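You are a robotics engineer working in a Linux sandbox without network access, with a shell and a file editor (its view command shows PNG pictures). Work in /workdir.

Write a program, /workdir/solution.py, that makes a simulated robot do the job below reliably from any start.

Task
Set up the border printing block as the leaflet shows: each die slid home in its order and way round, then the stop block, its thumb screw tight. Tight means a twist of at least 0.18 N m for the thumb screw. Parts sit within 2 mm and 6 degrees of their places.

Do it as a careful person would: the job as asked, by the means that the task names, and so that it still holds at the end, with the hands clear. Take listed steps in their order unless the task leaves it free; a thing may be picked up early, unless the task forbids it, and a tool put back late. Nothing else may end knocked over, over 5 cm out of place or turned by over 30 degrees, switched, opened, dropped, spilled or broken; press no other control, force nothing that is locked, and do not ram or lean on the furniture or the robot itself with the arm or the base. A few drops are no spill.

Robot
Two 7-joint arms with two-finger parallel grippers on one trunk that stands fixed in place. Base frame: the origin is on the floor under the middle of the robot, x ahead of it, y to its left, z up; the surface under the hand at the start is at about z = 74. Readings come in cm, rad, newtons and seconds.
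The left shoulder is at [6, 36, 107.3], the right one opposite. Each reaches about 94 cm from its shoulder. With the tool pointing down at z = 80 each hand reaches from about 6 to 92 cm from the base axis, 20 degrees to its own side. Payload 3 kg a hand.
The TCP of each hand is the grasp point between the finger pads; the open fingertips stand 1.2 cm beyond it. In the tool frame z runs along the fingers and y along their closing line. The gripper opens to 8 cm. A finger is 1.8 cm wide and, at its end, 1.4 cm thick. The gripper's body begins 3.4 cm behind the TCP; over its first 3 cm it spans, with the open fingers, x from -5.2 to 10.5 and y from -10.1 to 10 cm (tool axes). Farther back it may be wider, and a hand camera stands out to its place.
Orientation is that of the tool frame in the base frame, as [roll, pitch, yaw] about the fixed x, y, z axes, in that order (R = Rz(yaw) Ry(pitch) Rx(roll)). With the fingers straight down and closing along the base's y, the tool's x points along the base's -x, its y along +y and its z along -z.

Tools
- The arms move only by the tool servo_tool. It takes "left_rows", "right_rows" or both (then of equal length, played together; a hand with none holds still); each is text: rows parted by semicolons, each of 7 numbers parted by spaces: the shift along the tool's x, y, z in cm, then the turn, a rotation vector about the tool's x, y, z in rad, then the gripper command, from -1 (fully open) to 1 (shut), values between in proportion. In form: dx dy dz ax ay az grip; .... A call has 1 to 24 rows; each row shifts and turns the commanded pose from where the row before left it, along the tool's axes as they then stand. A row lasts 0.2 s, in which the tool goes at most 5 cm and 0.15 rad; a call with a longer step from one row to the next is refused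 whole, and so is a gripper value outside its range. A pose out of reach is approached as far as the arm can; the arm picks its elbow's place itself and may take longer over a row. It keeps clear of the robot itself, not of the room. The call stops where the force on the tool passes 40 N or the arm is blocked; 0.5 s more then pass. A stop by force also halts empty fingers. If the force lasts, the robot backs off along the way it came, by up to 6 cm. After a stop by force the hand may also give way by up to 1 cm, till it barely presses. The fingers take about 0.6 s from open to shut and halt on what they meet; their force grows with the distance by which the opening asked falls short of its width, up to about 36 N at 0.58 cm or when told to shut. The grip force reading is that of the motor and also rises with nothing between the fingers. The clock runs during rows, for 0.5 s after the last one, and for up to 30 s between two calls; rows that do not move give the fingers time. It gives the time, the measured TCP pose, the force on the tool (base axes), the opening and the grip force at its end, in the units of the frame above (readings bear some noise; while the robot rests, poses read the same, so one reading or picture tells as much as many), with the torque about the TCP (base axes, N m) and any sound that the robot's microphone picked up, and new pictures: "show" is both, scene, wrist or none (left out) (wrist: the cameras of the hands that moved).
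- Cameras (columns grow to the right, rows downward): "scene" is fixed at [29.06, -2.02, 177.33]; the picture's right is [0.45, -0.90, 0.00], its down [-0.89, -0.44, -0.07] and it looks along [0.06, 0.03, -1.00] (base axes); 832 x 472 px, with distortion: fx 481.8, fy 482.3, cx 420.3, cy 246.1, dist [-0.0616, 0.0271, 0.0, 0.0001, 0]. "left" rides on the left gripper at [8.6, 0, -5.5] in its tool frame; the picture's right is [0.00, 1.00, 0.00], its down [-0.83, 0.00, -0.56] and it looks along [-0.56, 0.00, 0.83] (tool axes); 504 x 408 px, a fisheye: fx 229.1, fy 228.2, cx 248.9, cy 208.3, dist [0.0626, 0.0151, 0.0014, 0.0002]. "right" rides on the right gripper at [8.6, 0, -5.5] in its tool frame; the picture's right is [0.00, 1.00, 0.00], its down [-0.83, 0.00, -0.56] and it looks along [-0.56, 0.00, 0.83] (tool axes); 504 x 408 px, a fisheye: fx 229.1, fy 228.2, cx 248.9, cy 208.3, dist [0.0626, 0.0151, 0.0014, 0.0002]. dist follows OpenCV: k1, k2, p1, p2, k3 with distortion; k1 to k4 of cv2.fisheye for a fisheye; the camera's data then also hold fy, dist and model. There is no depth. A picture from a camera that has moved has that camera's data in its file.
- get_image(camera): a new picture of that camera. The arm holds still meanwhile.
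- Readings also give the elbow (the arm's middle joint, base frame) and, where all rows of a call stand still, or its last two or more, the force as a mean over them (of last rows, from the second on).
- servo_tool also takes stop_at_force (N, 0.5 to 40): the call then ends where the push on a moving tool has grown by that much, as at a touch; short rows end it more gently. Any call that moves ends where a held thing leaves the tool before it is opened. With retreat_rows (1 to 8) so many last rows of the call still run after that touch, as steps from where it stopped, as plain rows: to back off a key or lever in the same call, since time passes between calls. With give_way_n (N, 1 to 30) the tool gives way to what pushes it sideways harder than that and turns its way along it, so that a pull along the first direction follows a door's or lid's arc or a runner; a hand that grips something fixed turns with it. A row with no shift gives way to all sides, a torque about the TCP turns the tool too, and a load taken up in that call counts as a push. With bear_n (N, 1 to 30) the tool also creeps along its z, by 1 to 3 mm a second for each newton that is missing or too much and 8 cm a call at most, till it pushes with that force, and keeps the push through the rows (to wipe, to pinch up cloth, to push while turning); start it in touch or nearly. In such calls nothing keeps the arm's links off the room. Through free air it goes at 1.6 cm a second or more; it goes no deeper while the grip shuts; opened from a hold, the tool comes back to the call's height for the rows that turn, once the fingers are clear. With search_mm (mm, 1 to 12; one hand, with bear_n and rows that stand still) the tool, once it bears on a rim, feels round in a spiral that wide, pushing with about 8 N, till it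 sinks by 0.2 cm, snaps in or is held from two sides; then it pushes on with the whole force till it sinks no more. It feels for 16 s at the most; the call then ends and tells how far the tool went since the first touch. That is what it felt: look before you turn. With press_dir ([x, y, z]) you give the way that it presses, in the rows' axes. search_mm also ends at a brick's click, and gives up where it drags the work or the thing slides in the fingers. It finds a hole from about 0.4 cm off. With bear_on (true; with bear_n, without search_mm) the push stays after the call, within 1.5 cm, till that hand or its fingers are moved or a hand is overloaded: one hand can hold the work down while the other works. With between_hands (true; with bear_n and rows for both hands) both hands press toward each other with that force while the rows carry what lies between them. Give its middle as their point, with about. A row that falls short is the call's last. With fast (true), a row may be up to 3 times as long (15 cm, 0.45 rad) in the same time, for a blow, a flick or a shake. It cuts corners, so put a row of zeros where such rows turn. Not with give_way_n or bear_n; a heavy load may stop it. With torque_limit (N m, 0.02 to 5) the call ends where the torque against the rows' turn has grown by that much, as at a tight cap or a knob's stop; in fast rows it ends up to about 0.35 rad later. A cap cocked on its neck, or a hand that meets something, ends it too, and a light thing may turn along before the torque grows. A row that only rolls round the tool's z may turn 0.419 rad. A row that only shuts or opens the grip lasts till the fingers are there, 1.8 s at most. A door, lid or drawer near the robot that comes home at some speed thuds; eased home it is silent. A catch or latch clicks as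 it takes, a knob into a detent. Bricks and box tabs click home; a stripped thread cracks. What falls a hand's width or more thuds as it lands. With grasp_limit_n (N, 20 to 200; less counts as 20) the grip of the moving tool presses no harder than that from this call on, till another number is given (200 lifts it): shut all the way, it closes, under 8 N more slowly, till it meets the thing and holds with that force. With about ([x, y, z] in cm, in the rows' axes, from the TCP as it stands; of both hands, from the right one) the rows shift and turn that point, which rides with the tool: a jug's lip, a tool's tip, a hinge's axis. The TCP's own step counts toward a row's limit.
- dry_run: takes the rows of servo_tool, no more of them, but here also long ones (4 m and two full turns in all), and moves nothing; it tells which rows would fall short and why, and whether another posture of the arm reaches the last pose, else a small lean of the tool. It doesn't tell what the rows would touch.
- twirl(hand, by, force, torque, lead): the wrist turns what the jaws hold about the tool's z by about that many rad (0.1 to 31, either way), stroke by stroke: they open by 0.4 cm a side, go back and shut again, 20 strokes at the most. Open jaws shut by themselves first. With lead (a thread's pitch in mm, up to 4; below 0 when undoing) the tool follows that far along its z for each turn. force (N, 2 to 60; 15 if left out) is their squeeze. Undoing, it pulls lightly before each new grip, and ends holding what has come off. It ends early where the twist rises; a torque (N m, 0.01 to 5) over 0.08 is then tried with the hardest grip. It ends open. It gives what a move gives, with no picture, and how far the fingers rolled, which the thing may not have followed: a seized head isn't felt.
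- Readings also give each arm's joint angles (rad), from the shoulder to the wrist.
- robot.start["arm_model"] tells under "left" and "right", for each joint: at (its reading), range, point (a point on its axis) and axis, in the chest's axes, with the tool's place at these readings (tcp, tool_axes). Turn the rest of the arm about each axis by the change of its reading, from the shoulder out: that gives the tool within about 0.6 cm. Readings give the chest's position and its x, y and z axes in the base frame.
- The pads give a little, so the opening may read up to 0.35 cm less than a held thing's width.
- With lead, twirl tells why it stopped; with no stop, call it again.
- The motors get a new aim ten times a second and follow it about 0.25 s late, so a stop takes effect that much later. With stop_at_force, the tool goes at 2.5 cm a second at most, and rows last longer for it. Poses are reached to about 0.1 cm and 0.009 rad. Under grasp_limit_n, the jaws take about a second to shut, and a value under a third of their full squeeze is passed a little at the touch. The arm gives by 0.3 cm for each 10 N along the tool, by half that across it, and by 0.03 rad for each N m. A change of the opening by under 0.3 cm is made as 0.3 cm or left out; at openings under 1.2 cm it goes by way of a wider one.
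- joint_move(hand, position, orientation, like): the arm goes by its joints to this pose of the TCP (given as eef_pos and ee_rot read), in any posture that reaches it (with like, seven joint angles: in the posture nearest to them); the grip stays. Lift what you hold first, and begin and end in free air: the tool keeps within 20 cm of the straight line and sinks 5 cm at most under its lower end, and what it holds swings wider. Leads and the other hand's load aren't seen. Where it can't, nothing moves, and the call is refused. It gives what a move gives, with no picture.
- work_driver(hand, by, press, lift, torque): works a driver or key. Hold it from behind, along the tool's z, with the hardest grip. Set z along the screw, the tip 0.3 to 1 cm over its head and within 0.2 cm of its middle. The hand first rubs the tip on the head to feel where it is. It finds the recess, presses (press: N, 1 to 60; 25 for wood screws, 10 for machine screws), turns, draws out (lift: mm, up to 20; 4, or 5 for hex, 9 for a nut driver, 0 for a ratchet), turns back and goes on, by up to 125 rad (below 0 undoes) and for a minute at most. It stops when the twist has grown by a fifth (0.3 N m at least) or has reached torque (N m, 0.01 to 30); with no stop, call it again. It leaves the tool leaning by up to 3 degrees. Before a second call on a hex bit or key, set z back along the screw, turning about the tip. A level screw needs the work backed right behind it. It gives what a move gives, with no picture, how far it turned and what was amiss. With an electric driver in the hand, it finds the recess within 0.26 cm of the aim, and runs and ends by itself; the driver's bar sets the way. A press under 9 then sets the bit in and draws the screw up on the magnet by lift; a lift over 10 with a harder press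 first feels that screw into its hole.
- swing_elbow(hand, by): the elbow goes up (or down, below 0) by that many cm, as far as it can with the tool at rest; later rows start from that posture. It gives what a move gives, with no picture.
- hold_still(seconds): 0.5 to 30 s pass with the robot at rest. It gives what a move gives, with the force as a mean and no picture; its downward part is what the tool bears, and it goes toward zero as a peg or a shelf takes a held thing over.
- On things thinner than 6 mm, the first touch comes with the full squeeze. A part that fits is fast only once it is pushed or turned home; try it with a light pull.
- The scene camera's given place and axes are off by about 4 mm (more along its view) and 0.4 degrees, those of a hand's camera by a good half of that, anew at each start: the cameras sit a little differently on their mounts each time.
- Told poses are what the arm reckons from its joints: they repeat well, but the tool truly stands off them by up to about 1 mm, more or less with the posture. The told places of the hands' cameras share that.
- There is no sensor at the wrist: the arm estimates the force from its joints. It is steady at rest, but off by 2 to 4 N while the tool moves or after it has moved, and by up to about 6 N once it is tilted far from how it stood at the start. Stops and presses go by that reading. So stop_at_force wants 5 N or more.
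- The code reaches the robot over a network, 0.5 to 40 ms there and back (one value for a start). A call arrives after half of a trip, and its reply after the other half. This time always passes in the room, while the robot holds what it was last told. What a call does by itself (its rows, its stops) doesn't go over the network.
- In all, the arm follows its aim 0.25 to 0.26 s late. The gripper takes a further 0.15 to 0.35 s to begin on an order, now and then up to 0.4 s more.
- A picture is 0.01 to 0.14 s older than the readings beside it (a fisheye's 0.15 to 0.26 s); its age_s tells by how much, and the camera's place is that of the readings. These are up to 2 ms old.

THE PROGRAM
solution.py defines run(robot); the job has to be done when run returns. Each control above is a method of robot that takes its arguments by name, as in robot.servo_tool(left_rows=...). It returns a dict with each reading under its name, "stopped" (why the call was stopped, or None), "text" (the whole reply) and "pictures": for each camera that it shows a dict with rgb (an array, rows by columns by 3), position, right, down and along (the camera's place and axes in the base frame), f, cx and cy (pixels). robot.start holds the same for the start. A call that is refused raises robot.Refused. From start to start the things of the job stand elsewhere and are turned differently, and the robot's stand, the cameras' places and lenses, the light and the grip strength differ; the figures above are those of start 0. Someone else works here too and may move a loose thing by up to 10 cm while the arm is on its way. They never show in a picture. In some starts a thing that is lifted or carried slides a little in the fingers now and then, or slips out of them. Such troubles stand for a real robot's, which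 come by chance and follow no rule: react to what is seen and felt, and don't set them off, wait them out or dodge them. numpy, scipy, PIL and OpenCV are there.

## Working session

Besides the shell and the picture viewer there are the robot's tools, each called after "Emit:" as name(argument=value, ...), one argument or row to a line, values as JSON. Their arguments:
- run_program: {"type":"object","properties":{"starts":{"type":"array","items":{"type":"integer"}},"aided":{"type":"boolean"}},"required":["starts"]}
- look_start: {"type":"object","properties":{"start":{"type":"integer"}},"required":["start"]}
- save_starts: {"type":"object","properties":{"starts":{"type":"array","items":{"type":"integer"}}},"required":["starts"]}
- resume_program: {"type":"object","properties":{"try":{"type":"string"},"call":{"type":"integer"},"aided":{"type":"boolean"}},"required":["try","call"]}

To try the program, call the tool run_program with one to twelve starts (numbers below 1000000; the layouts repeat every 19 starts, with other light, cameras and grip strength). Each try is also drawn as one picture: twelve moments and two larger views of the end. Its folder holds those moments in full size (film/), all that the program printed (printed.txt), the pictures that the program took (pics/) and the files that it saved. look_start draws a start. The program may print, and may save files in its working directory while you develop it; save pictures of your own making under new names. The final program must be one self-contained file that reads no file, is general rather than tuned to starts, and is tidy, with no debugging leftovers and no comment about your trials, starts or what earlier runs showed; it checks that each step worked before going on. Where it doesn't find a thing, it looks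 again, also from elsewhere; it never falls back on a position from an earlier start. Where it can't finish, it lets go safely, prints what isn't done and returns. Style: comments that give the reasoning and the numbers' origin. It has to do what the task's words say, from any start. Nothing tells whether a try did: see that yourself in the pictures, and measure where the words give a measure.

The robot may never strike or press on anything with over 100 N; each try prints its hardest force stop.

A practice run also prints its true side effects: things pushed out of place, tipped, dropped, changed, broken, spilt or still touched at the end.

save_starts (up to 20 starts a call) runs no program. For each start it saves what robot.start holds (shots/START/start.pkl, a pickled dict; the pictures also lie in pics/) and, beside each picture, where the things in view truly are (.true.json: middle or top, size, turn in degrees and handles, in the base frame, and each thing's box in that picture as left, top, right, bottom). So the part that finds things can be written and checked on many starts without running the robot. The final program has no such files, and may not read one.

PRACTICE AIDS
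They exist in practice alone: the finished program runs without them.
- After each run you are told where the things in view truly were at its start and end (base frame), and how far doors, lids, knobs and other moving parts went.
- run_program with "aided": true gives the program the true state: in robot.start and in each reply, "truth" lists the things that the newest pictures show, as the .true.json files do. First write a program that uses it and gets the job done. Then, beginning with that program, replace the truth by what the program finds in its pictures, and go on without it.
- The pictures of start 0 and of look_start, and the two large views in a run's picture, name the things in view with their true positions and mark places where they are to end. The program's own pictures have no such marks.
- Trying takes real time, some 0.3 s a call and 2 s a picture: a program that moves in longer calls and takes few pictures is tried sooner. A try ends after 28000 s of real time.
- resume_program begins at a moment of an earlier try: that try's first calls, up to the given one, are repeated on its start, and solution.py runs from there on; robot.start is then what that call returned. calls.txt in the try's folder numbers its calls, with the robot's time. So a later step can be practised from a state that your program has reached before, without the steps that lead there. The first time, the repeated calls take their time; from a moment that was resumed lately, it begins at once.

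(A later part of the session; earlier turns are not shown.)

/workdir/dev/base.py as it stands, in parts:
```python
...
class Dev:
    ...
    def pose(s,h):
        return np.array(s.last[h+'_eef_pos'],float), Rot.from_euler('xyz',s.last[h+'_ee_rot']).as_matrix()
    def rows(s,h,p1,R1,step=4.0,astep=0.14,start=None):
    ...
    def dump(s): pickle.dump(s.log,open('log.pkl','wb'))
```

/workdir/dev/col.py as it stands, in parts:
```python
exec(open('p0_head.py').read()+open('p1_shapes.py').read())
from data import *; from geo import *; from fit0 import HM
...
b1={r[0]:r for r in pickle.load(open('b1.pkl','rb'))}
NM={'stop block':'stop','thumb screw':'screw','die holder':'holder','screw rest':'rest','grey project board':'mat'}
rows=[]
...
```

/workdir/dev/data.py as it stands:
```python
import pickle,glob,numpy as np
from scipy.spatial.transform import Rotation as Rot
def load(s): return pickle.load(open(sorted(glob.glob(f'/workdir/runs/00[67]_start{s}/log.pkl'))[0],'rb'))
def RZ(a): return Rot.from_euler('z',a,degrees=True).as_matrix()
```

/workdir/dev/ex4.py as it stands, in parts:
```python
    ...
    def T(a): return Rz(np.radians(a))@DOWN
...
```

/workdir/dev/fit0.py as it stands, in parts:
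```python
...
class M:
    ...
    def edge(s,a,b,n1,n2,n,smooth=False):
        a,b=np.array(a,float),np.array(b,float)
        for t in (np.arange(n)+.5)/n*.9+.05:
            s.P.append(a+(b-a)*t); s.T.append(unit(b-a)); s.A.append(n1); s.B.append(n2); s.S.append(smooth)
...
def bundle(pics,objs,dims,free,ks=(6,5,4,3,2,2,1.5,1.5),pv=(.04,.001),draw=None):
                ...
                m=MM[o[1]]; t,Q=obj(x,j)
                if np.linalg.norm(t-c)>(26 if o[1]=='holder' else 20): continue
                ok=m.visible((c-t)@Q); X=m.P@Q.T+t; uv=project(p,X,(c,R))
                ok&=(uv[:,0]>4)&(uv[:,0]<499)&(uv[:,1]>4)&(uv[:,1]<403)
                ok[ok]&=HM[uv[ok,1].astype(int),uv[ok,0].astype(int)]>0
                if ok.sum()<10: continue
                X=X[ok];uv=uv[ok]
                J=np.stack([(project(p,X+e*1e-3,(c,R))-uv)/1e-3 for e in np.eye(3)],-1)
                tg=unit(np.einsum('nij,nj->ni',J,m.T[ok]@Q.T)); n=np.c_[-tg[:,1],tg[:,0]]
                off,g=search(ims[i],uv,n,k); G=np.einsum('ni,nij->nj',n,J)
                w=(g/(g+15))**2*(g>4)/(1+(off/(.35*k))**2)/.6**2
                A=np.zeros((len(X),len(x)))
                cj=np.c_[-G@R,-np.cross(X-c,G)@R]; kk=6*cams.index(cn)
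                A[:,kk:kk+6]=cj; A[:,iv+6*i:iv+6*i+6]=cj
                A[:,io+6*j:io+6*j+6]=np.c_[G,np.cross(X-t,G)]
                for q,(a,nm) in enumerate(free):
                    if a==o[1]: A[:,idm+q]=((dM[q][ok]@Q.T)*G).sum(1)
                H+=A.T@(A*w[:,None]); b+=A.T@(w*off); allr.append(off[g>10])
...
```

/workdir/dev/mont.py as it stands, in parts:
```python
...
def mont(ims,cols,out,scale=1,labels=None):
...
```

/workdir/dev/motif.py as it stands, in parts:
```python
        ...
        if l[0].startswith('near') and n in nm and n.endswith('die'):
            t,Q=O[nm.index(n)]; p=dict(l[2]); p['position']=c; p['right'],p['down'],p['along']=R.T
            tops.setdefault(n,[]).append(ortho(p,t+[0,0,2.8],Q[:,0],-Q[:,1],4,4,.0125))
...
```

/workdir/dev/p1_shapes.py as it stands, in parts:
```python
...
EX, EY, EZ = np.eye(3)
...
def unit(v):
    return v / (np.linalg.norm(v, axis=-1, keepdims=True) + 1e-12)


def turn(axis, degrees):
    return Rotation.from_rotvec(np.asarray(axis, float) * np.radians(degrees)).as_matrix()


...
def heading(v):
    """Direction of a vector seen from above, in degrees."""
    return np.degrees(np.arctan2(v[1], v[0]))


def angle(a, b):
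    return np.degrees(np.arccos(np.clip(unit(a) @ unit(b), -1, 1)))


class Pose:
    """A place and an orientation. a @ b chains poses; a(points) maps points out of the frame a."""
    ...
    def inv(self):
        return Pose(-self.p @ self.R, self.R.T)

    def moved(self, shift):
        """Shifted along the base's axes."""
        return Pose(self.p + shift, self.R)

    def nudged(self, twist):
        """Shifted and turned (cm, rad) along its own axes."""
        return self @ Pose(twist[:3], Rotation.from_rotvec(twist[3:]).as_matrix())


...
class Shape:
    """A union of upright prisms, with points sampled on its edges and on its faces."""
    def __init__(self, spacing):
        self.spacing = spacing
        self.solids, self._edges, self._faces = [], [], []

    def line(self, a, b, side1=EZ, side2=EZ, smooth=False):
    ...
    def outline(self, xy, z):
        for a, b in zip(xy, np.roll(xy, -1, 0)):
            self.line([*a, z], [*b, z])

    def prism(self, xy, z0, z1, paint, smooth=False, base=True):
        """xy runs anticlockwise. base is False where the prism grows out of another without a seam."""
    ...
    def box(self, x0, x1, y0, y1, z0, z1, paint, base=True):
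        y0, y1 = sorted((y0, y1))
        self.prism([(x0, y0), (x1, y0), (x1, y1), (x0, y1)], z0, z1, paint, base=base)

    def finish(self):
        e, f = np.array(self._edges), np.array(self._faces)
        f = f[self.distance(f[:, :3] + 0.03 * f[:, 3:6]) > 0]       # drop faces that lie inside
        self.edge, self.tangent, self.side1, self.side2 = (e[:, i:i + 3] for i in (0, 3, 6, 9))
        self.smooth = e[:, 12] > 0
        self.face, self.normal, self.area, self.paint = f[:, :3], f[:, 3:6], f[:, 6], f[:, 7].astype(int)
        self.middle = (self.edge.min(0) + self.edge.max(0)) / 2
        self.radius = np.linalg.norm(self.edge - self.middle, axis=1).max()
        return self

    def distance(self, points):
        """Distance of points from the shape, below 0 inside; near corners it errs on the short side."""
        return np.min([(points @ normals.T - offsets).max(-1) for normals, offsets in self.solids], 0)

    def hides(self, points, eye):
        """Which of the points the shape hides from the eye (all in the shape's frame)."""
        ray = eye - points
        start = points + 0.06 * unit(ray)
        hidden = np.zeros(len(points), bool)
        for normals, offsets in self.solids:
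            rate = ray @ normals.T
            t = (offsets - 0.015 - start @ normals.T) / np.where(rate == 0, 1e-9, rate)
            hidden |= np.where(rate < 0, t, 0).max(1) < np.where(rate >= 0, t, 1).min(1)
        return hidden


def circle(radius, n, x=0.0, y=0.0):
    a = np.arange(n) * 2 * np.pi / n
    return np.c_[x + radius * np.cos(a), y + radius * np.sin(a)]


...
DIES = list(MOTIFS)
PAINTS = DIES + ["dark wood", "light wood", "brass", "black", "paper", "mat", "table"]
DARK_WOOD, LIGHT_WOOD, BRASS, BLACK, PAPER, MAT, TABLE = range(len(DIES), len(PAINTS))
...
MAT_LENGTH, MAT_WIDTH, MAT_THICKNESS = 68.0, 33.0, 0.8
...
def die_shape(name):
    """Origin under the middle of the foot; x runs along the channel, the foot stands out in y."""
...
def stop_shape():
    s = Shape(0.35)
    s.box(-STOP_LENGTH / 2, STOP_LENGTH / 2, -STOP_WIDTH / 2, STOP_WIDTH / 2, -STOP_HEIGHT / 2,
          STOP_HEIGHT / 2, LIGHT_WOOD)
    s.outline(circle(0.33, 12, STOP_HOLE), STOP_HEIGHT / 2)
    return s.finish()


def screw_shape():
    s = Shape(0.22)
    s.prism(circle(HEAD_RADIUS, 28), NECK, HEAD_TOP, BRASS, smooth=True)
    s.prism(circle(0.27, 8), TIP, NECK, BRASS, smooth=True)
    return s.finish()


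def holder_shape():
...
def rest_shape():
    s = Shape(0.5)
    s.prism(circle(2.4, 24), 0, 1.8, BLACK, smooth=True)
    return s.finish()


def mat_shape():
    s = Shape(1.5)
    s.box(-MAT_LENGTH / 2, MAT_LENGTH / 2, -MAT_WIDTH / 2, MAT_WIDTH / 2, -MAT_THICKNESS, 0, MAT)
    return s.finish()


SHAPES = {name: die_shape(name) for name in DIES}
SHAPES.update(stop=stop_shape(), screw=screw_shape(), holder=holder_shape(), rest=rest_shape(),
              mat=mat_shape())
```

```bash
cd /workdir/dev; python - <<'E'
import re
s=open('p1_shapes.py').read()
s=s.replace('''    def finish(self):
        e, f = np.array(self._edges), np.array(self._faces)
        f = f[self.distance(f[:, :3] + 0.03 * f[:, 3:6]) > 0]       # drop faces that lie inside
        self.edge, self.tangent, self.side1, self.side2 = (e[:, i:i + 3] for i in (0, 3, 6, 9))
        self.smooth = e[:, 12] > 0
        self.face, self.normal, self.area, self.paint = f[:, :3], f[:, 3:6], f[:, 6], f[:, 7].astype(int)
''','''    def patch(self, points, paint):
        """Level points that only tell what colour to expect there."""
        self._faces += [[*q, *EZ, self.spacing ** 2, paint] for q in points]

    def finish(self, R=np.eye(3)):
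        """Turns the samples into arrays, and the whole shape by R."""
        e, f = np.array(self._edges), np.array(self._faces)
        f = f[self.distance(f[:, :3] + 0.03 * f[:, 3:6]) > 0]       # drop faces that lie inside
        f = f[np.random.default_rng(0).permutation(len(f))]         # so any first few are a fair sample
        self.solids = [(normals @ R.T, offsets) for normals, offsets in self.solids]
        self.edge, self.tangent, self.side1, self.side2 = (e[:, i:i + 3] @ R.T for i in (0, 3, 6, 9))
        self.smooth = e[:, 12] > 0
        self.face, self.normal = f[:, :3] @ R.T, f[:, 3:6] @ R.T
        self.area, self.paint = f[:, 6], f[:, 7].astype(int)
''')
a=s.index('def mat_shape'); 
s=s[:a]+'''def mat_shape():
    """Origin in the middle of its top. It is known by its rim: grey within, the table's wood without."""
    s, a, b = Shape(1.5), MAT_LENGTH / 2, MAT_WIDTH / 2
    s.solids.append((np.vstack([np.eye(3), -np.eye(3)]), np.array([a, b, -0.01, a, b, MAT_THICKNESS])))
    s.outline(np.array([(-a, -b), (a, -b), (a, b), (-a, b)]), 0)
    for x, y in itertools.product(np.arange(-38.25, 39, 1.5), np.arange(-20.25, 21, 1.5)):
        out = max(abs(x) - a, abs(y) - b)
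        if 0.5 < abs(out) < 4:
            s.patch([(x, y, 0)], TABLE if out > 0 else MAT)
    return s.finish()


SHEET_WIDTH, SHEET_LENGTH = 42.0, 30.6
SHEET = turn(EX, 60)        # the leaflet leans back by 30 degrees; axes: right, up the sheet, out of it


def leaflet_shape():
    """Origin in the middle of its lower edge, y away from the reader. It is known by that edge."""
    s, a = Shape(1.2), SHEET_WIDTH / 2
    s.solids.append((np.vstack([np.eye(3), -np.eye(3)]), np.array([a, SHEET_LENGTH, -0.01, a, 0, 6])))
    s.outline(np.array([(-a, 0), (a, 0), (a, SHEET_LENGTH), (-a, SHEET_LENGTH)]), 0)
    for x, y in itertools.product(np.arange(-26.4, 27, 1.2), np.arange(-3, 12, 1.2)):
        if abs(x) < a and y > 0:
            s.patch([(x, y, 0)], PAPER)
        elif y < 3:
            s.patch([np.array([x, y, 0]) @ SHEET], TABLE)
    return s.finish(SHEET)


@functools.lru_cache(maxsize=None)
def hand_shape(opening):
    """The gripper in its tool frame, after the robot's description and its pictures."""
    s, w = Shape(0.6), opening / 2
    for side in (1, -1):
        s.box(-0.9, 0.9, side * w, side * (w + 1.4), -0.6, 1.2, BLACK)
        s.box(-1.0, 1.0, side * (w + 0.2), side * (w + 2.0), -1.5, -0.6, BLACK)
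        s.box(-1.1, 1.1, side * (w + 0.2), side * (w + 2.6), -3.4, -1.5, BLACK)
    s.spacing = 1.6
    s.box(-5.2, 3.0, -10.2, 10.2, -11, -3.4, BLACK)
    s.seen = len(s.solids)      # what follows is behind the lens
    s.box(3.0, 10.5, -2.6, 2.6, -10, -3.4, BLACK)
    s.prism(circle(6, 8), -26, -11, BLACK)
    return s.finish()


SHAPES = {name: die_shape(name) for name in DIES}
SHAPES.update(stop=stop_shape(), screw=screw_shape(), holder=holder_shape(), rest=rest_shape(),
              mat=mat_shape(), leaflet=leaflet_shape())
'''
s=s.replace('''    def hides(self, points, eye):
        """Which of the points the shape hides from the eye (all in the shape's frame)."""''','''    def hides(self, points, eye):
        """Which of the points the shape hides from the eye (all in the shape's frame)."""''')
s=s.replace("for normals, offsets in self.solids:\n            rate","for normals, offsets in self.solids[:self.seen]:\n            rate")
s=s.replace("self.solids, self._edges, self._faces = [], [], []","self.solids, self._edges, self._faces = [], [], []\n        self.seen = None        # how many of the solids can block a view; None: all")
open('p1_shapes.py','w').write(s)
E
cat > p0_head.py <<'E'
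"""Sets up the border printing block."""
import functools
import itertools

import cv2
import numpy as np
from scipy import ndimage
from scipy.spatial.transform import Rotation
E
cat > p2_vision.py <<'E'


# --------------------------------------------------------------------------------------------------
# Pictures
# --------------------------------------------------------------------------------------------------

TABLE_Z = 74.0                          # from the task
MAT_Z = TABLE_Z + MAT_THICKNESS

# A colour is taken as (lightness, red - green, yellow - blue) of its logarithm, with the grey mat as
# zero, which takes out exposure and cast. Mean and spread of each material, measured on pictures.
TO_COLOUR = np.float32([[1 / 3, 1 / 3, 1 / 3], [1, -1, 0], [0.5, 0.5, -1]])
COLOURS = np.float32([
    [[-0.45, 0.90, 0.56], [0.40, 0.20, 0.15]],      # lotus
    [[-0.15, -0.38, -0.55], [0.35, 0.14, 0.18]],    # fish
    [[-0.22, 0.53, 0.74], [0.35, 0.09, 0.18]],      # elephant
    [[-0.30, -0.42, 0.23], [0.35, 0.18, 0.10]],     # leaf
    [[-0.22, 0.23, 1.05], [0.40, 0.07, 0.32]],      # sun
    [[-1.05, 0.32, 0.34], [0.40, 0.12, 0.16]],      # dark wood
    [[-0.12, 0.23, 0.43], [0.33, 0.04, 0.09]],      # light wood
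    [[-0.35, 0.25, 0.88], [0.50, 0.08, 0.26]],      # brass
    [[-1.00, 0.01, -0.01], [0.30, 0.04, 0.05]],     # black
    [[0.45, 0.04, 0.09], [0.25, 0.03, 0.05]],       # paper
    [[-0.08, 0.00, 0.00], [0.25, 0.035, 0.055]],    # mat
    [[0.22, 0.12, 0.25], [0.22, 0.03, 0.055]]])     # table


class View:
    """One picture of a hand's camera, with what is needed to compare shapes with it."""

    def __init__(self, picture, hand, tool, opening, mounts, mat=None):
        self.hand, self.tool, self.mounts, self.mat = hand, tool, mounts, mat
        self.rgb = np.asarray(picture["rgb"], np.float32)
        u, _, vt = np.linalg.svd(np.array([picture[k] for k in ("right", "down", "along")], float).T)
        self.told = Pose(picture["position"], u @ vt)
        self.focal = np.array([picture["f"], picture["fy"]])
        self.centre = np.array([picture["cx"], picture["cy"]])
        self.lens = np.r_[np.asarray(picture["dist"], float)[::-1], 1]
        self.gripper = hand_shape(round(float(opening), 1))
        self.blockers = []      # (shape, pose) of other things that may stand in the way
        self._evidence = {}

    @property
    def camera(self):
        return self.told.nudged(self.mounts[self.hand])

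    def pixels(self, q):
        """Pixels of points given in the camera's frame, by OpenCV's fisheye model."""
        r = np.hypot(q[..., 0], q[..., 1]) + 1e-6
        theta = np.arctan2(r, q[..., 2])
        return q[..., :2] * (theta * np.polyval(self.lens, theta * theta) / r)[..., None] * self.focal + self.centre

    @functools.cached_property
    def rays(self):
        """Direction (base axes) of every second pixel."""
        h, w = self.rgb.shape[:2]
        xy = (np.stack(np.meshgrid(np.arange(0, w, 2), np.arange(0, h, 2)), -1) + 0.5 - self.centre) / self.focal
        r, grid = np.linalg.norm(xy, axis=-1) + 1e-9, np.linspace(0, 1.6, 200)
        theta = np.interp(r, grid * np.polyval(self.lens, grid * grid), grid)
        return np.dstack([xy * (np.sin(theta) / r)[..., None], np.cos(theta)]) @ self.camera.R.T

    def enlarged(self, small):
        return cv2.resize(np.float32(small), self.rgb.shape[1::-1], interpolation=cv2.INTER_LINEAR)

    @functools.cached_property
    def in_lens(self):
        """The fisheye's picture ends 268 pixels from its middle."""
        inside = np.zeros(self.rgb.shape[:2], np.uint8)
        cv2.circle(inside, tuple(int(c) for c in self.centre), 266, 1, -1)
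        return cv2.erode(inside, np.ones((5, 5)), borderValue=0) > 0

    def covered_by(self, shape, pose):
        """The pixels in which a shape appears."""
        back = pose.inv()
        far = back(self.camera.p + 300 * self.rays.reshape(-1, 3))
        return self.enlarged(shape.hides(far, back(self.camera.p)).reshape(self.rays.shape[:2])) > 0.3

    @functools.cached_property
    def usable(self):
        return self.in_lens & ~self.covered_by(self.gripper, self.tool)

    @functools.cached_property
    def colour(self):
        """The colours with the light taken out; mat and table serve as grey cards, place by place."""
        raw = np.log(cv2.GaussianBlur(self.rgb, (0, 0), 0.6) + 4) @ TO_COLOUR.T
        small = raw[::2, ::2]
        ground = self.camera.p + self.rays * ((MAT_Z - self.camera.p[2]) / np.minimum(self.rays[..., 2:], -0.01))
        known = self.usable[::2, ::2]
        if self.mat is None:        # until the mat is found, the bluer pixels are taken for it
            known = known & (np.linalg.norm(ground[..., :2] - (52, 0), axis=-1) < 45)
            on_mat = small[..., 2] < np.percentile(small[known, 2], [12, 88]).mean()
        else:
            out = (np.abs(self.mat.inv()(ground)[..., :2]) - (MAT_LENGTH / 2, MAT_WIDTH / 2)).max(-1)
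            on_mat = out < 0
            known = known & ((out < -1) | ((out > 1.5) & (out < 4.5)))
        light = small - np.where(on_mat[..., None], np.float32(0), np.float32([0.29, 0.115, 0.24]))
        typical = np.median(light[known if known.sum() > 50 else self.usable[::2, ::2]], 0)
        light -= typical
        plain = np.float32(known & (np.abs(light) < (0.6, 0.06, 0.12)).all(-1))
        local = cv2.GaussianBlur(light * plain[..., None], (0, 0), 12)
        local /= cv2.GaussianBlur(plain, (0, 0), 12)[..., None] + 0.03
        return raw - typical - self.enlarged(local)

    @functools.cached_property
    def evidence(self):
        """For each material and pixel: 1 if it surely is that material, -1 if surely not, 0 if unseen."""
        z = (self.colour[None] - COLOURS[:, None, None, 0]) / COLOURS[:, None, None, 1]
        # Heavy tails (Student's t), since glare, shade and blur throw single pixels far off.
        likely = -5.5 * np.log1p((z * z).sum(-1) / 8) - np.log(COLOURS[:, 1].prod(1))[:, None, None]
        out = np.empty_like(likely)
        for k in range(len(PAINTS)):
            # The warm motifs look like brass and light wood, but are never mistaken for them by shape.
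            alike = range(len(DIES)) if k in (LIGHT_WOOD, BRASS) else [BRASS] if k < len(DIES) else []
            rivals = [j for j in range(len(PAINTS)) if j != k and j not in alike]
            out[k] = np.tanh((likely[k] - likely[rivals].max(0)) / 2)
        return out * self.usable

    def sample(self, uv):
        uv = np.float32(uv)
        return cv2.remap(self.rgb, uv[..., 0], uv[..., 1], cv2.INTER_CUBIC)

    def edges(self, shape, pose):
        """The shape's edge points that this picture shows, and their directions (base frame)."""
        camera = self.camera
        eye = pose.inv()(camera.p)
        a, b = (((eye - shape.edge) * side).sum(1) > 0 for side in (shape.side1, shape.side2))
        i = np.flatnonzero(np.where(shape.smooth, a != b, a | b))
        i = i[~shape.hides(shape.edge[i], eye)]
        points = pose(shape.edge[i])
        ok = self.shows(points)
        return points[ok], shape.tangent[i[ok]] @ pose.R.T

    def shows(self, points):
        camera = self.camera
        u, v = self.pixels(camera.inv()(points)).round().astype(int).T
        ok = self.in_lens[v.clip(0, self.rgb.shape[0] - 1), u.clip(0, self.rgb.shape[1] - 1)]
        for shape, pose in [(self.gripper, self.tool)] + self.blockers:
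            back = pose.inv()
            ok &= ~shape.hides(back(points), back(camera.p))
        return ok

    def find_edges(self, uv, normal, reach):
        """Looks across each predicted edge for the colour step: its offset (pixels) and its height."""
        steps = np.arange(-reach - 1, reach + 1.01, 0.5)
        across = uv[:, None] + steps[:, None] * normal[:, None]
        along = normal[:, None, ::-1] * (-1, 1)
        profile = sum(self.sample(across + s * along) for s in (-1, 0, 1)) / 3
        g = np.linalg.norm(profile[:, 2:] - profile[:, :-2], axis=2)
        peak = (g[:, 1:-1] >= g[:, 2:]) & (g[:, 1:-1] > g[:, :-2])
        merit = np.where(peak, g[:, 1:-1] * np.exp(-(steps[2:-2] / reach) ** 2), 0)
        j, rows = merit.argmax(1) + 1, np.arange(len(uv))
        a, b, c = g[rows, j - 1], g[rows, j], g[rows, j + 1]
        offset = steps[j + 1] + 0.5 * np.clip(0.5 * (a - c) / (a - 2 * b + c - 1e-9), -0.5, 0.5)
        return offset, np.where(merit.max(1) > 0, b, 0)

    def edge_errors(self, shape, pose, reach):
        """For each visible edge point: the point, pixels per cm across the edge, offset and trust."""
        points, tangents = self.edges(shape, pose)
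        if len(points) < 8:
            return np.zeros((0, 3)), np.zeros((0, 3)), np.zeros(0), np.zeros(0)
        back = self.camera.inv()
        uv = self.pixels(back(points))
        J = np.stack([self.pixels(back(points + 0.01 * e)) - uv for e in np.eye(3)], -1) / 0.01
        normal = unit(np.einsum("nij,nj->ni", J, tangents))[:, ::-1] * (-1, 1)
        offset, height = self.find_edges(uv, normal, reach)
        trust = (height > 3) * (height / (height + 12)) ** 2 / (1 + (offset / (0.35 * reach)) ** 2)
        return points, np.einsum("ni,nij->nj", normal, J), offset, trust


def colour_match(views, shape, places, turns, samples=None, ignore=None):
    """Lays the shape over the pictures in many poses at once.

    Gives for each pose the pixels that bear it out less those that speak against it, and all its pixels.
    """
    face, normal, area, paint = (a[:samples] for a in (shape.face, shape.normal, shape.area, shape.paint))
    net, total = np.zeros((2, len(places)))
    for view in views:
        camera, (h, w) = view.camera, view.usable.shape
        usable = view.usable & ~ignore[view] if ignore else view.usable
        for i in range(0, len(places), 2000):
            part = slice(i, i + 2000)
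            M = np.float32(turns[part].transpose(0, 2, 1) @ camera.R)
            q = np.float32(face) @ M + np.float32(camera.inv()(places[part]))[:, None]
            facing = -(np.float32(normal) @ M * q).sum(-1).clip(None, 0)
            uv = view.pixels(q) + 0.5
            u, v = uv[..., 0].clip(0, w - 1).astype(int), uv[..., 1].clip(0, h - 1).astype(int)
            size = area * facing / (q * q).sum(-1) ** 1.5 * usable[v, u]
            net[part] += (size * view.evidence[paint, v, u]).sum(1)
            total[part] += size.sum(1)
    return net, total


def align(views, shape, pose, spread, ignore=None, rounds=5):
    """Improves a rough pose by colours alone: tries poses around it and closes in on the best.

    spread: how far it may be off along and about the base's axes (cm, rad).
    """
    rng = np.random.default_rng(1)
    middle, mean, spread = pose(shape.middle), np.zeros(6), np.array(spread, float)
    for _ in range(rounds):
        x = mean + spread * rng.normal(size=(160, 6))
        x[0] = mean
        turns = Rotation.from_rotvec(x[:, 3:]).as_matrix() @ pose.R
        net, _ = colour_match(views, shape, middle + x[:, :3] - turns @ shape.middle, turns, 400, ignore)
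        best = x[np.argsort(-net)[:14]]
        mean, spread = best.mean(0), 0.7 * best.std(0) + 0.3 * spread
    R = Rotation.from_rotvec(mean[3:]).as_matrix() @ pose.R
    return Pose(middle + mean[:3] - R @ shape.middle, R)


# How far a pose may be off along and about the thing's own axes (cm, rad).
FREE = (1, 1, 1, 0.3, 0.3, 0.3)
FLAT = (1, 1, 0.02, 0.002, 0.002, 0.3)


def fit_edges(views, things, reaches=(5, 4, 3, 2, 2, 1.5), calibrate=False):
    """Least squares on the edges. things: (shape, pose, sigmas) each; gives their better poses.

    Each picture may be off by a little, as the arm's told poses are. With calibrate, the cameras' seats
    on the hands are found too (the task gives about 2.5 mm and 0.25 degrees for them).
    """
    hands = sorted({v.hand for v in views}) if calibrate else []
    sigma = np.concatenate([t[2] for t in things] + [[0.04] * 3 + [0.001] * 3] * len(views)
                           + [[0.25] * 3 + [0.004] * 3] * len(hands))
    x = np.zeros((len(sigma) // 6, 6))
    first_mount = len(things) + len(views)
    for k, hand in enumerate(hands):
        x[first_mount + k] = views[0].mounts[hand]
    told = [view.told for view in views]
    for reach in reaches:
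        H, b = np.diag(sigma ** -2), -x.ravel() * sigma ** -2
        for (i, view), (j, (shape, start, _)) in itertools.product(enumerate(views), enumerate(things)):
            view.told = told[i].nudged(x[len(things) + i])
            pose, camera = start.nudged(x[j]), view.camera
            points, G, offset, trust = view.edge_errors(shape, pose, reach)
            view.told = told[i]
            A = np.zeros((len(points), len(x), 6))
            A[:, j] = np.c_[G @ start.R, np.cross(points - pose.p, G) @ start.R]
            A[:, len(things) + i] = -np.c_[G @ camera.R, np.cross(points - camera.p, G) @ camera.R]
            if calibrate:
                A[:, first_mount + hands.index(view.hand)] = A[:, len(things) + i]
            A, weight = A.reshape(len(points), x.size), trust / 0.6 ** 2        # edges to 0.6 pixels
            H += A.T @ (A * weight[:, None])
            b += A.T @ (weight * offset)
        x += np.linalg.solve(H, b).reshape(x.shape)
        for k, hand in enumerate(hands):
            views[0].mounts[hand] = x[first_mount + k].copy()
    return [start.nudged(x[j]) for j, (_, start, _) in enumerate(things)]


def edge_match(views, shape, pose):
    """The share of the shape's visible edges that the pictures show where they should be."""
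    trust = np.concatenate([view.edge_errors(shape, pose, 2.5)[3] for view in views])
    return trust.sum() / (len(trust) + 10)


def colour_share(views, shape, pose, ignore=None):
    net, total = colour_match(views, shape, pose.p[None], pose.R[None], None, ignore)
    return net[0] / (total[0] + 1e-9)
E
cat > off.py <<'E'
import time,sys
exec(open('p0_head.py').read()+open('p1_shapes.py').read()+open('p2_vision.py').read())
from data import *; from mont import mont
NM={'stop block':'stop','thumb screw':'screw','die holder':'holder','screw rest':'rest','grey project board':'mat','printing block leaflet':'leaflet'}
def tr(T): return {NM.get(n,n.split()[0]):t for n,t in T.items()}
def mkview(l,mounts,mat=None):
    h=l[1]; r=l[3]
    return View(l[2],h,Pose(r[h+'_eef_pos'],Rotation.from_euler('xyz',r[h+'_ee_rot']).as_matrix()),r[h+'_width'],mounts,mat)
def draw(v,items,sc=1):
    im=cv2.resize(np.ascontiguousarray(v.rgb[...,::-1]).astype(np.uint8),None,fx=sc,fy=sc,interpolation=cv2.INTER_CUBIC)
    for sh,po in items:
        for u in v.pixels(v.camera.inv()(v.edges(sh,po)[0])): cv2.circle(im,(int((u[0]*sc+(sc-1)/2)*16),int((u[1]*sc+(sc-1)/2)*16)),11,(0,255,0),-1,cv2.LINE_AA,4)
    return im
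PAL=np.array([[0,0,255],[255,100,0],[0,128,255],[0,200,0],[0,255,255],[30,40,90],[120,170,220],[255,0,255],[60,60,60],[255,255,255],[130,130,130],[170,220,200]],np.uint8)
def labels(v): return PAL[v.evidence.argmax(0)]*v.usable[...,None]
E
cat > t1.py <<'E'
from off import *
ims=[]
for s,ii in ((20,(5,9)),(22,(1,13)),(26,(3,17)),(33,(4,15))):
    L=load(s); T=tr(L[0][4]); M={'left':np.zeros(6),'right':np.zeros(6)}
    for i in ii:
        t=time.time(); v=mkview(L[i],M,Pose([*T['mat']['centre'][:2],74.8],RZ(-90)))
        ims+=[v.rgb[...,::-1].astype(np.uint8),labels(v)]; print(time.time()-t)
mont(ims,4,'../pics/a.png',.9)
E
OMP_NUM_THREADS=1 python t1.py
```

```text
0.35887670516967773
0.24490118026733398
0.25356602668762207
0.2504298686981201
0.2506237030029297
0.2632715702056885
0.25373196601867676
0.25786423683166504
```

View /workdir/pics/a.png

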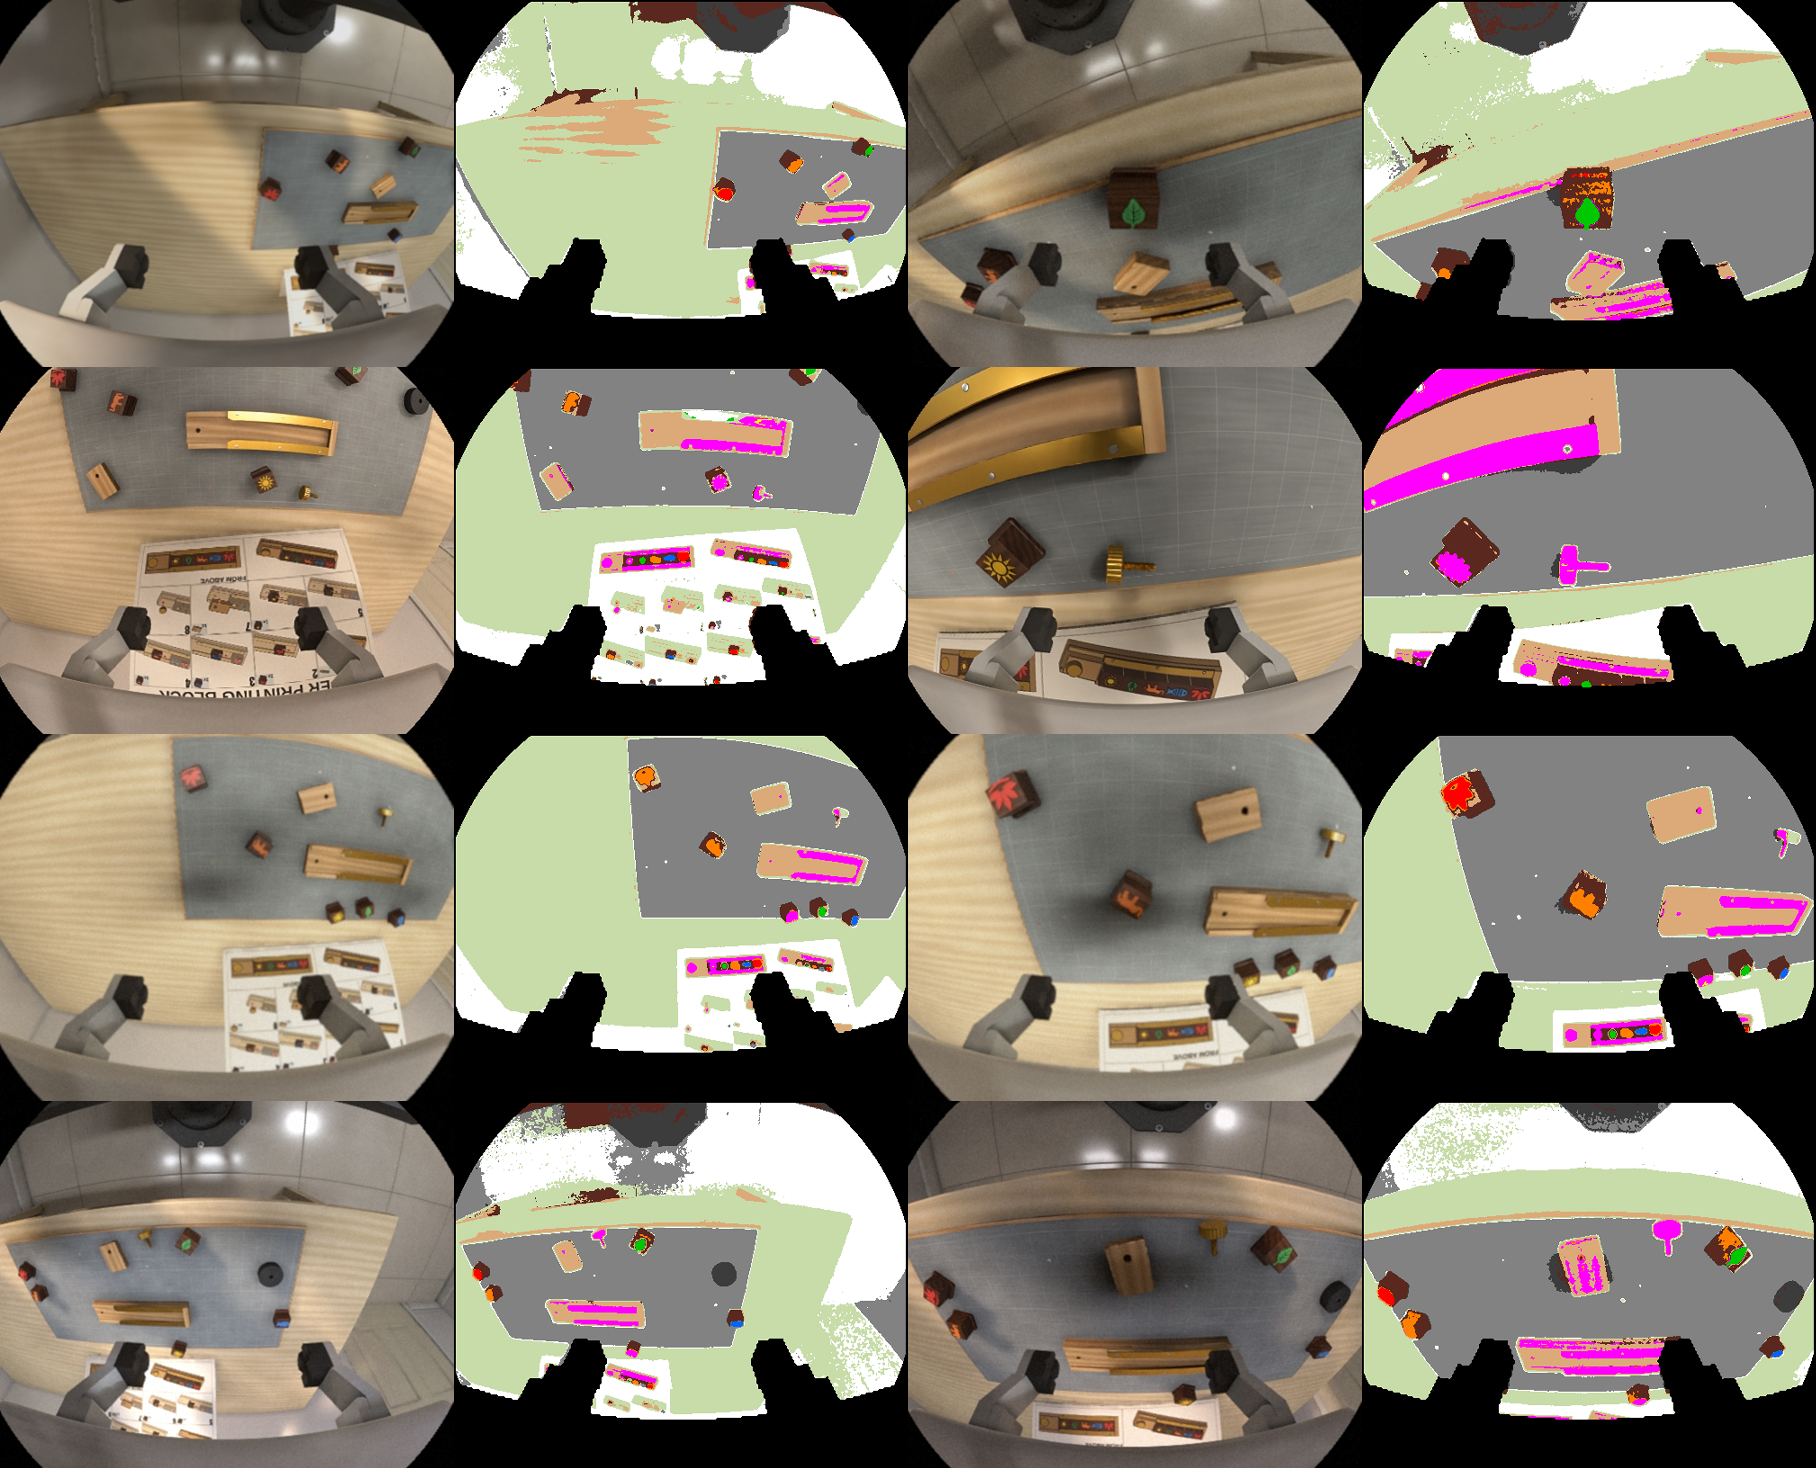

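```bash
cd /workdir/dev; python - <<'E'
s=open('p2_vision.py').read()
a=s.index("        out = np.empty_like(likely)"); b=s.index("    def sample")
s=s[:a]+'''
        def odds(own, alike=()):
            rivals = [j for j in range(len(PAINTS)) if j not in own and j not in alike]
            return np.tanh((likely[list(own)].max(0) - likely[rivals].max(0)) / 2)

        # Sheen and shade blur the materials within a family, so such a mix-up counts as half right.
        motifs, warm = range(len(DIES)), (LIGHT_WOOD, BRASS)
        of_die, of_warm = odds([*motifs, DARK_WOOD], [BRASS]), odds(warm, motifs)
        out = [(odds([k], [BRASS]) + of_die) / 2 for k in (*motifs, DARK_WOOD)]
        out += [(odds([k], motifs) + of_warm) / 2 for k in warm]
        out += [odds([k]) for k in (BLACK, PAPER, MAT, TABLE)]
        return np.array(out) * self.usable

'''+s[b:]
s=s.replace("        self._evidence = {}\n","")
s+='''

# --------------------------------------------------------------------------------------------------
# Finding things
# --------------------------------------------------------------------------------------------------

def ground_height(mat, points):
    on_mat = (np.abs(mat.inv()(points)[..., :2]) < (MAT_LENGTH / 2, MAT_WIDTH / 2)).all(-1)
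    return np.where(on_mat, MAT_Z, TABLE_Z)


def scan(views, shape, places, turns, samples, ignore=None):
    """Colour match for each place (of the shape's middle) in each orientation."""
    R = np.tile(turns, (len(places), 1, 1))
    origins = np.repeat(places, len(turns), 0) - R @ shape.middle
    net, _ = colour_match(views, shape, origins, R, samples, ignore)
    return net.reshape(len(places), len(turns))


def grid(x0, x1, y0, y1, step, z):
    x, y = np.meshgrid(np.arange(x0, x1, step), np.arange(y0, y1, step), indexing="ij")
    return np.dstack([x, y, np.full_like(x, z, dtype=float)])


def peaks(score, count, apart):
    """Flat indices of the highest local maxima of a score over a grid."""
    i = np.flatnonzero((score == ndimage.maximum_filter(score, apart)) & (score > 0))
    return i[np.argsort(-score.ravel()[i])][:count]


def find_upright(views, name, area, z, yaws, step, ignore=None):
    """Finds a large thing that stands flat at height z within area (x0, x1, y0, y1)."""
    shape = SHAPES[name]
    places = grid(*area, step, z + shape.middle[2])
    turns = np.array([turn(EZ, yaw) for yaw in yaws])
    score = scan(views, shape, places.reshape(-1, 3), turns, 150, ignore)
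    found = []
    for i in peaks(score.max(1).reshape(places.shape[:2]), 2, 5):
        for R in turns[np.argsort(-score[i])[:3]]:
            pose = Pose(places.reshape(-1, 3)[i] - R @ shape.middle, R)
            pose = align(views, shape, pose, (step, step, 0, 0, 0, 0.1), ignore, 7)
            found.append((colour_match(views, shape, pose.p[None], pose.R[None], None, ignore)[0][0], pose))
    if not found:
        return None
    return fit_edges(views, [(shape, max(found, key=lambda f: f[0])[1], FLAT)])[0]


def postures(name):
    """The ways a loose part can lie, as turns from upright; the usual one comes first."""
    if name == "screw":
        return [turn(EY, 90), turn(EY, 180), np.eye(3)]
    if name == "stop":
        return [np.eye(3), turn(EX, 90), turn(EY, 90)]
    # On a long side a die rests on the rim of its foot, which tips it by 13 degrees.
    return [np.eye(3), turn(EY, 90), turn(EY, -90), turn(EX, 103), turn(EX, -103), turn(EY, 180)]


def merit(views, shape, pose, ignore=None):
    """How well a pose explains the pictures, by colours and edges together; about 1 when it is right."""
    return 0.6 * colour_share(views, shape, pose, ignore) + edge_match(views, shape, pose)


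def settle(views, name, pose, mat):
    """Fits a loose part's edges. One that is nearly level on the mat or the table is taken as level."""
    shape = SHAPES[name]
    pose = fit_edges(views, [(shape, pose, FREE)])[0]
    up = pose.R[2]
    axis = np.eye(3)[np.abs(up).argmax()] * np.sign(up[np.abs(up).argmax()])
    if name == "screw" and abs(up[2]) < 0.7:        # lying on its rim: any roll is the same
        pose = pose @ Pose(R=turn(EZ, heading(up)))
        up, axis = pose.R[2], EX
    if angle(up, axis) > 12:
        return pose
    middle = pose(shape.middle)
    R = pose.R @ turn(unit(np.cross(axis, up)), angle(axis, up))
    level = Pose(middle - R @ shape.middle, R)
    points = level(shape.edge)
    lowest = points[:, 2].min()
    level = level.moved(EZ * (ground_height(mat, points[points[:, 2] < lowest + 0.1]).max() - lowest))
    if abs(level(shape.middle)[2] - middle[2]) > 0.6:
        return pose
    on = np.abs(axis) > 0
    level = fit_edges(views, [(shape, level, np.r_[np.where(on, 0.02, 1), np.where(on, 0.3, 0.002)])])[0]
    return level if edge_match(views, shape, level) > edge_match(views, shape, pose) - 0.025 else pose


def find_part(views, name, area, mat, ignore=None, taken=(), any_posture=False):
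    """Searches an area for a loose part. Gives candidates as (merit, pose), the best first.

    taken: middles of other parts, which are passed over.
    """
    shape = SHAPES[name]
    ways = postures(name) if any_posture else postures(name)[:1 + (name == "screw")]
    places = grid(*area, 0.7, 0)
    places[..., 2] = ground_height(mat, places) + (1.3 if name != "stop" else STOP_HEIGHT / 2)
    rough = np.array([turn(EZ, yaw) @ ways[0] for yaw in (0, 90)])
    score = scan(views, shape, places.reshape(-1, 3), rough, 100, ignore).max(1).reshape(places.shape[:2])
    for other in taken:
        score[np.linalg.norm(places[..., :2] - other[:2], axis=-1) < 1.8] = 0
    turns = np.array([turn(EZ, yaw) @ way for way in ways for yaw in range(0, 360, 15)])
    starts = []
    for place in places.reshape(-1, 3)[peaks(score, 7, 7)]:
        around = place + grid(-0.5, 0.6, -0.5, 0.6, 0.5, 0).reshape(-1, 3)
        net = scan(views, shape, around, turns, 300, ignore).reshape(len(around), len(ways), -1)
        for w, way in enumerate(net.transpose(1, 0, 2)):
            i, j = np.unravel_index(way.argmax(), way.shape)
            R = turns[w * way.shape[1] + j]
            starts.append((way[i, j], Pose(around[i] - R @ shape.middle, R)))
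    starts.sort(key=lambda s: -s[0])
    found = []
    for net, pose in starts[:6 if any_posture else 3]:
        if net > 0.4 * starts[0][0]:
            pose = refine(views, name, pose, mat, ignore)
            found.append((merit(views, shape, pose, ignore), pose))
    return sorted(found, key=lambda f: -f[0])


def twins(name, pose):
    """Poses that look much alike: a die turned on its foot, the stop block end for end or over."""
    if name == "screw":
        return [pose]
    if name == "stop":
        if pose.R[2, 2] < -0.5:     # its hole goes right through, so it has no wrong side
            pose = pose @ Pose(R=turn(EX, 180))
        return [pose, pose @ Pose(R=turn(EZ, 180))]
    return [pose @ Pose(R=turn(EZ, yaw)) for yaw in (0, 90, 180, 270)]


def refine(views, name, pose, mat, ignore=None):
    """From a rough pose to the best fit near it."""
    shape = SHAPES[name]
    pose = align(views, shape, pose, (0.4, 0.4, 0.3, 0.15, 0.15, 0.15), ignore)
    fits = [settle(views, name, twin, mat) for twin in twins(name, pose)]
    return max(fits, key=lambda fit: merit(views, shape, fit, ignore))
'''
open('p2_vision.py','w').write(s)
E
cat > t2.py <<'E'
from off import *
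def one(s):
    L=load(s); T=tr(L[0][4]); T={**tr(L[7][4]),**T}; M={'left':np.zeros(6),'right':np.zeros(6)}; t0=time.time(); out=[]
    V=[mkview(l,M) for l in L[:8]]
    mat=find_upright(V[2:6],'mat',(35,75,-25,25),MAT_Z,range(0,180,10),3)
    V=[mkview(l,M,mat) for l in L[:8]]; t1=time.time()
    lf=find_upright(V[:4],'leaflet',(55,100,-35,35),TABLE_Z,range(-130,-45,10),2.5)
    ign={v:v.covered_by(SHAPES['leaflet'],lf) for v in V}; t2=time.time()
    ho=find_upright(V[1:7],'holder',(30,80,-30,30),MAT_Z,range(0,360,15),2,ign); t3=time.time()
    def err(n,p):
        c=p(SHAPES[n].middle); return '%s %s %.0f'%(n,np.round(c-T[n]['centre'],1).tolist(),(heading(p.R[:,0])-T[n]['yaw']+180)%360-180)
    out.append(f'{s} '+' | '.join(err(n,p)+' %.2f %.2f'%(colour_share(V,SHAPES[n],p),edge_match(V,SHAPES[n],p)) for n,p in (('mat',mat),('leaflet',lf),('holder',ho)))+' t %.1f %.1f %.1f'%(t1-t0,t2-t1,t3-t2))
    print('\n'.join(out),flush=True)
    return s,(mat.p,mat.R),(lf.p,lf.R),(ho.p,ho.R)
from multiprocessing import Pool
pickle.dump(Pool(2).map(one,range(19,38)),open('big.pkl','wb'))
E
OMP_NUM_THREADS=1 python t2.py
```

```text
19 mat [-0.1, -0.5, 0.4] -180 0.87 0.32 | leaflet [-1.6, -0.5, -0.0] -0 0.46 0.35 | holder [0.1, -0.3, -0.0] 0 0.67 0.41 t 3.2 2.9 4.2
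22 mat [-0.3, -0.1, 0.3] 180 0.73 0.27 | leaflet [-2.0, -0.6, -0.1] -0 0.46 0.35 | holder [-0.1, -0.2, -0.1] -0 0.63 0.28 t 3.1 2.9 4.3
20 mat [0.1, -0.1, 0.3] -180 0.74 0.25 | leaflet [-1.7, -0.1, 0.0] -0 0.41 0.32 | holder [0.2, 0.1, -0.0] 0 0.66 0.27 t 2.7 2.6 4.4
23 mat [0.2, -0.3, 0.3] -180 0.81 0.26 | leaflet [-1.8, -0.1, 0.0] 0 0.47 0.37 | holder [0.3, -0.0, -0.1] 0 0.65 0.38 t 2.8 2.9 4.1
21 mat [-0.3, -0.0, 0.3] -180 0.70 0.34 | leaflet [-1.9, -0.3, -0.0] 0 0.42 0.37 | holder [-0.3, -0.1, -0.0] 0 0.60 0.33 t 2.7 2.1 4.0
24 mat [0.2, -0.5, 0.3] 180 0.78 0.21 | leaflet [-1.4, -0.7, -0.0] -1 0.46 0.31 | holder [0.1, 0.0, -0.0] -0 0.69 0.30 t 2.8 2.8 4.1
25 mat [-0.0, 0.3, 0.3] 180 0.84 0.30 | leaflet [-1.7, 0.1, -0.0] -1 0.46 0.45 | holder [-0.0, 0.2, -0.1] 0 0.71 0.36 t 2.8 2.9 4.2
28 mat [-0.2, -0.2, 0.4] 180 0.78 0.28 | leaflet [-1.9, -0.4, 0.0] -1 0.48 0.34 | holder [-0.2, -0.3, 0.1] -0 0.60 0.23 t 2.8 3.0 5.2
26 mat [-0.3, -0.1, 0.3] 180 0.70 0.25 | leaflet [-1.9, -0.4, -0.0] -1 0.33 0.29 | holder [-0.2, -0.2, -0.1] -0 0.69 0.29 t 3.0 3.0 3.8
29 mat [-0.0, -0.3, 0.3] 180 0.74 0.26 | leaflet [-1.6, -0.3, -0.1] -0 0.45 0.43 | holder [0.3, -0.3, -0.1] 0 0.53 0.23 t 2.8 3.0 5.3
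27 mat [0.0, -0.3, 0.3] 180 0.74 0.33 | leaflet [-1.9, -0.6, -0.0] -1 0.43 0.40 | holder [0.0, -0.2, -0.0] -0 0.64 0.38 t 2.7 2.9 4.0
30 mat [0.3, -0.2, 0.3] 180 0.63 0.26 | leaflet [-1.5, -0.7, -0.0] -0 0.40 0.49 | holder [0.2, -0.1, -0.1] -0 0.62 0.36 t 3.0 2.8 4.2
31 mat [-0.1, -0.4, 0.3] 180 0.77 0.30 | leaflet [-1.8, -0.5, -0.0] -0 0.43 0.36 | holder [0.1, -0.3, -0.1] -0 0.68 0.33 t 2.7 3.0 4.2
34 mat [-0.2, -0.1, 0.4] -180 0.74 0.24 | leaflet [-2.2, -0.4, 0.1] 0 0.46 0.39 | holder [-0.2, -0.2, -0.1] 0 0.56 0.34 t 2.8 3.0 4.3
32 mat [-0.2, 0.1, 0.3] -180 0.75 0.39 | leaflet [-1.5, 0.2, -0.0] 0 0.49 0.40 | holder [-0.1, 0.1, -0.0] 1 0.65 0.34 t 2.8 3.0 4.1
35 mat [-0.2, -0.5, 0.4] 180 0.80 0.32 | leaflet [-1.8, 0.2, 0.0] -0 0.42 0.34 | holder [-0.2, -0.2, -0.0] -0 0.70 0.32 t 2.8 2.2 4.1
33 mat [-0.2, -0.2, 0.3] -180 0.69 0.26 | leaflet [-2.0, -0.3, 0.0] -0 0.40 0.26 | holder [-0.0, -0.2, -0.0] 0 0.60 0.20 t 2.8 3.1 4.3
36 mat [-0.3, -0.2, 0.4] 180 0.80 0.42 | leaflet [-1.5, -0.4, -0.0] 0 0.46 0.38 | holder [-0.2, -0.2, 0.0] 0 0.70 0.38 t 2.8 3.0 4.1
37 mat [-0.2, -0.1, 0.4] -180 0.64 0.32 | leaflet [-1.6, -0.0, -0.0] 0 0.31 0.32 | holder [-0.0, -0.0, -0.1] 0 0.71 0.34 t 2.8 2.8 4.1
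```

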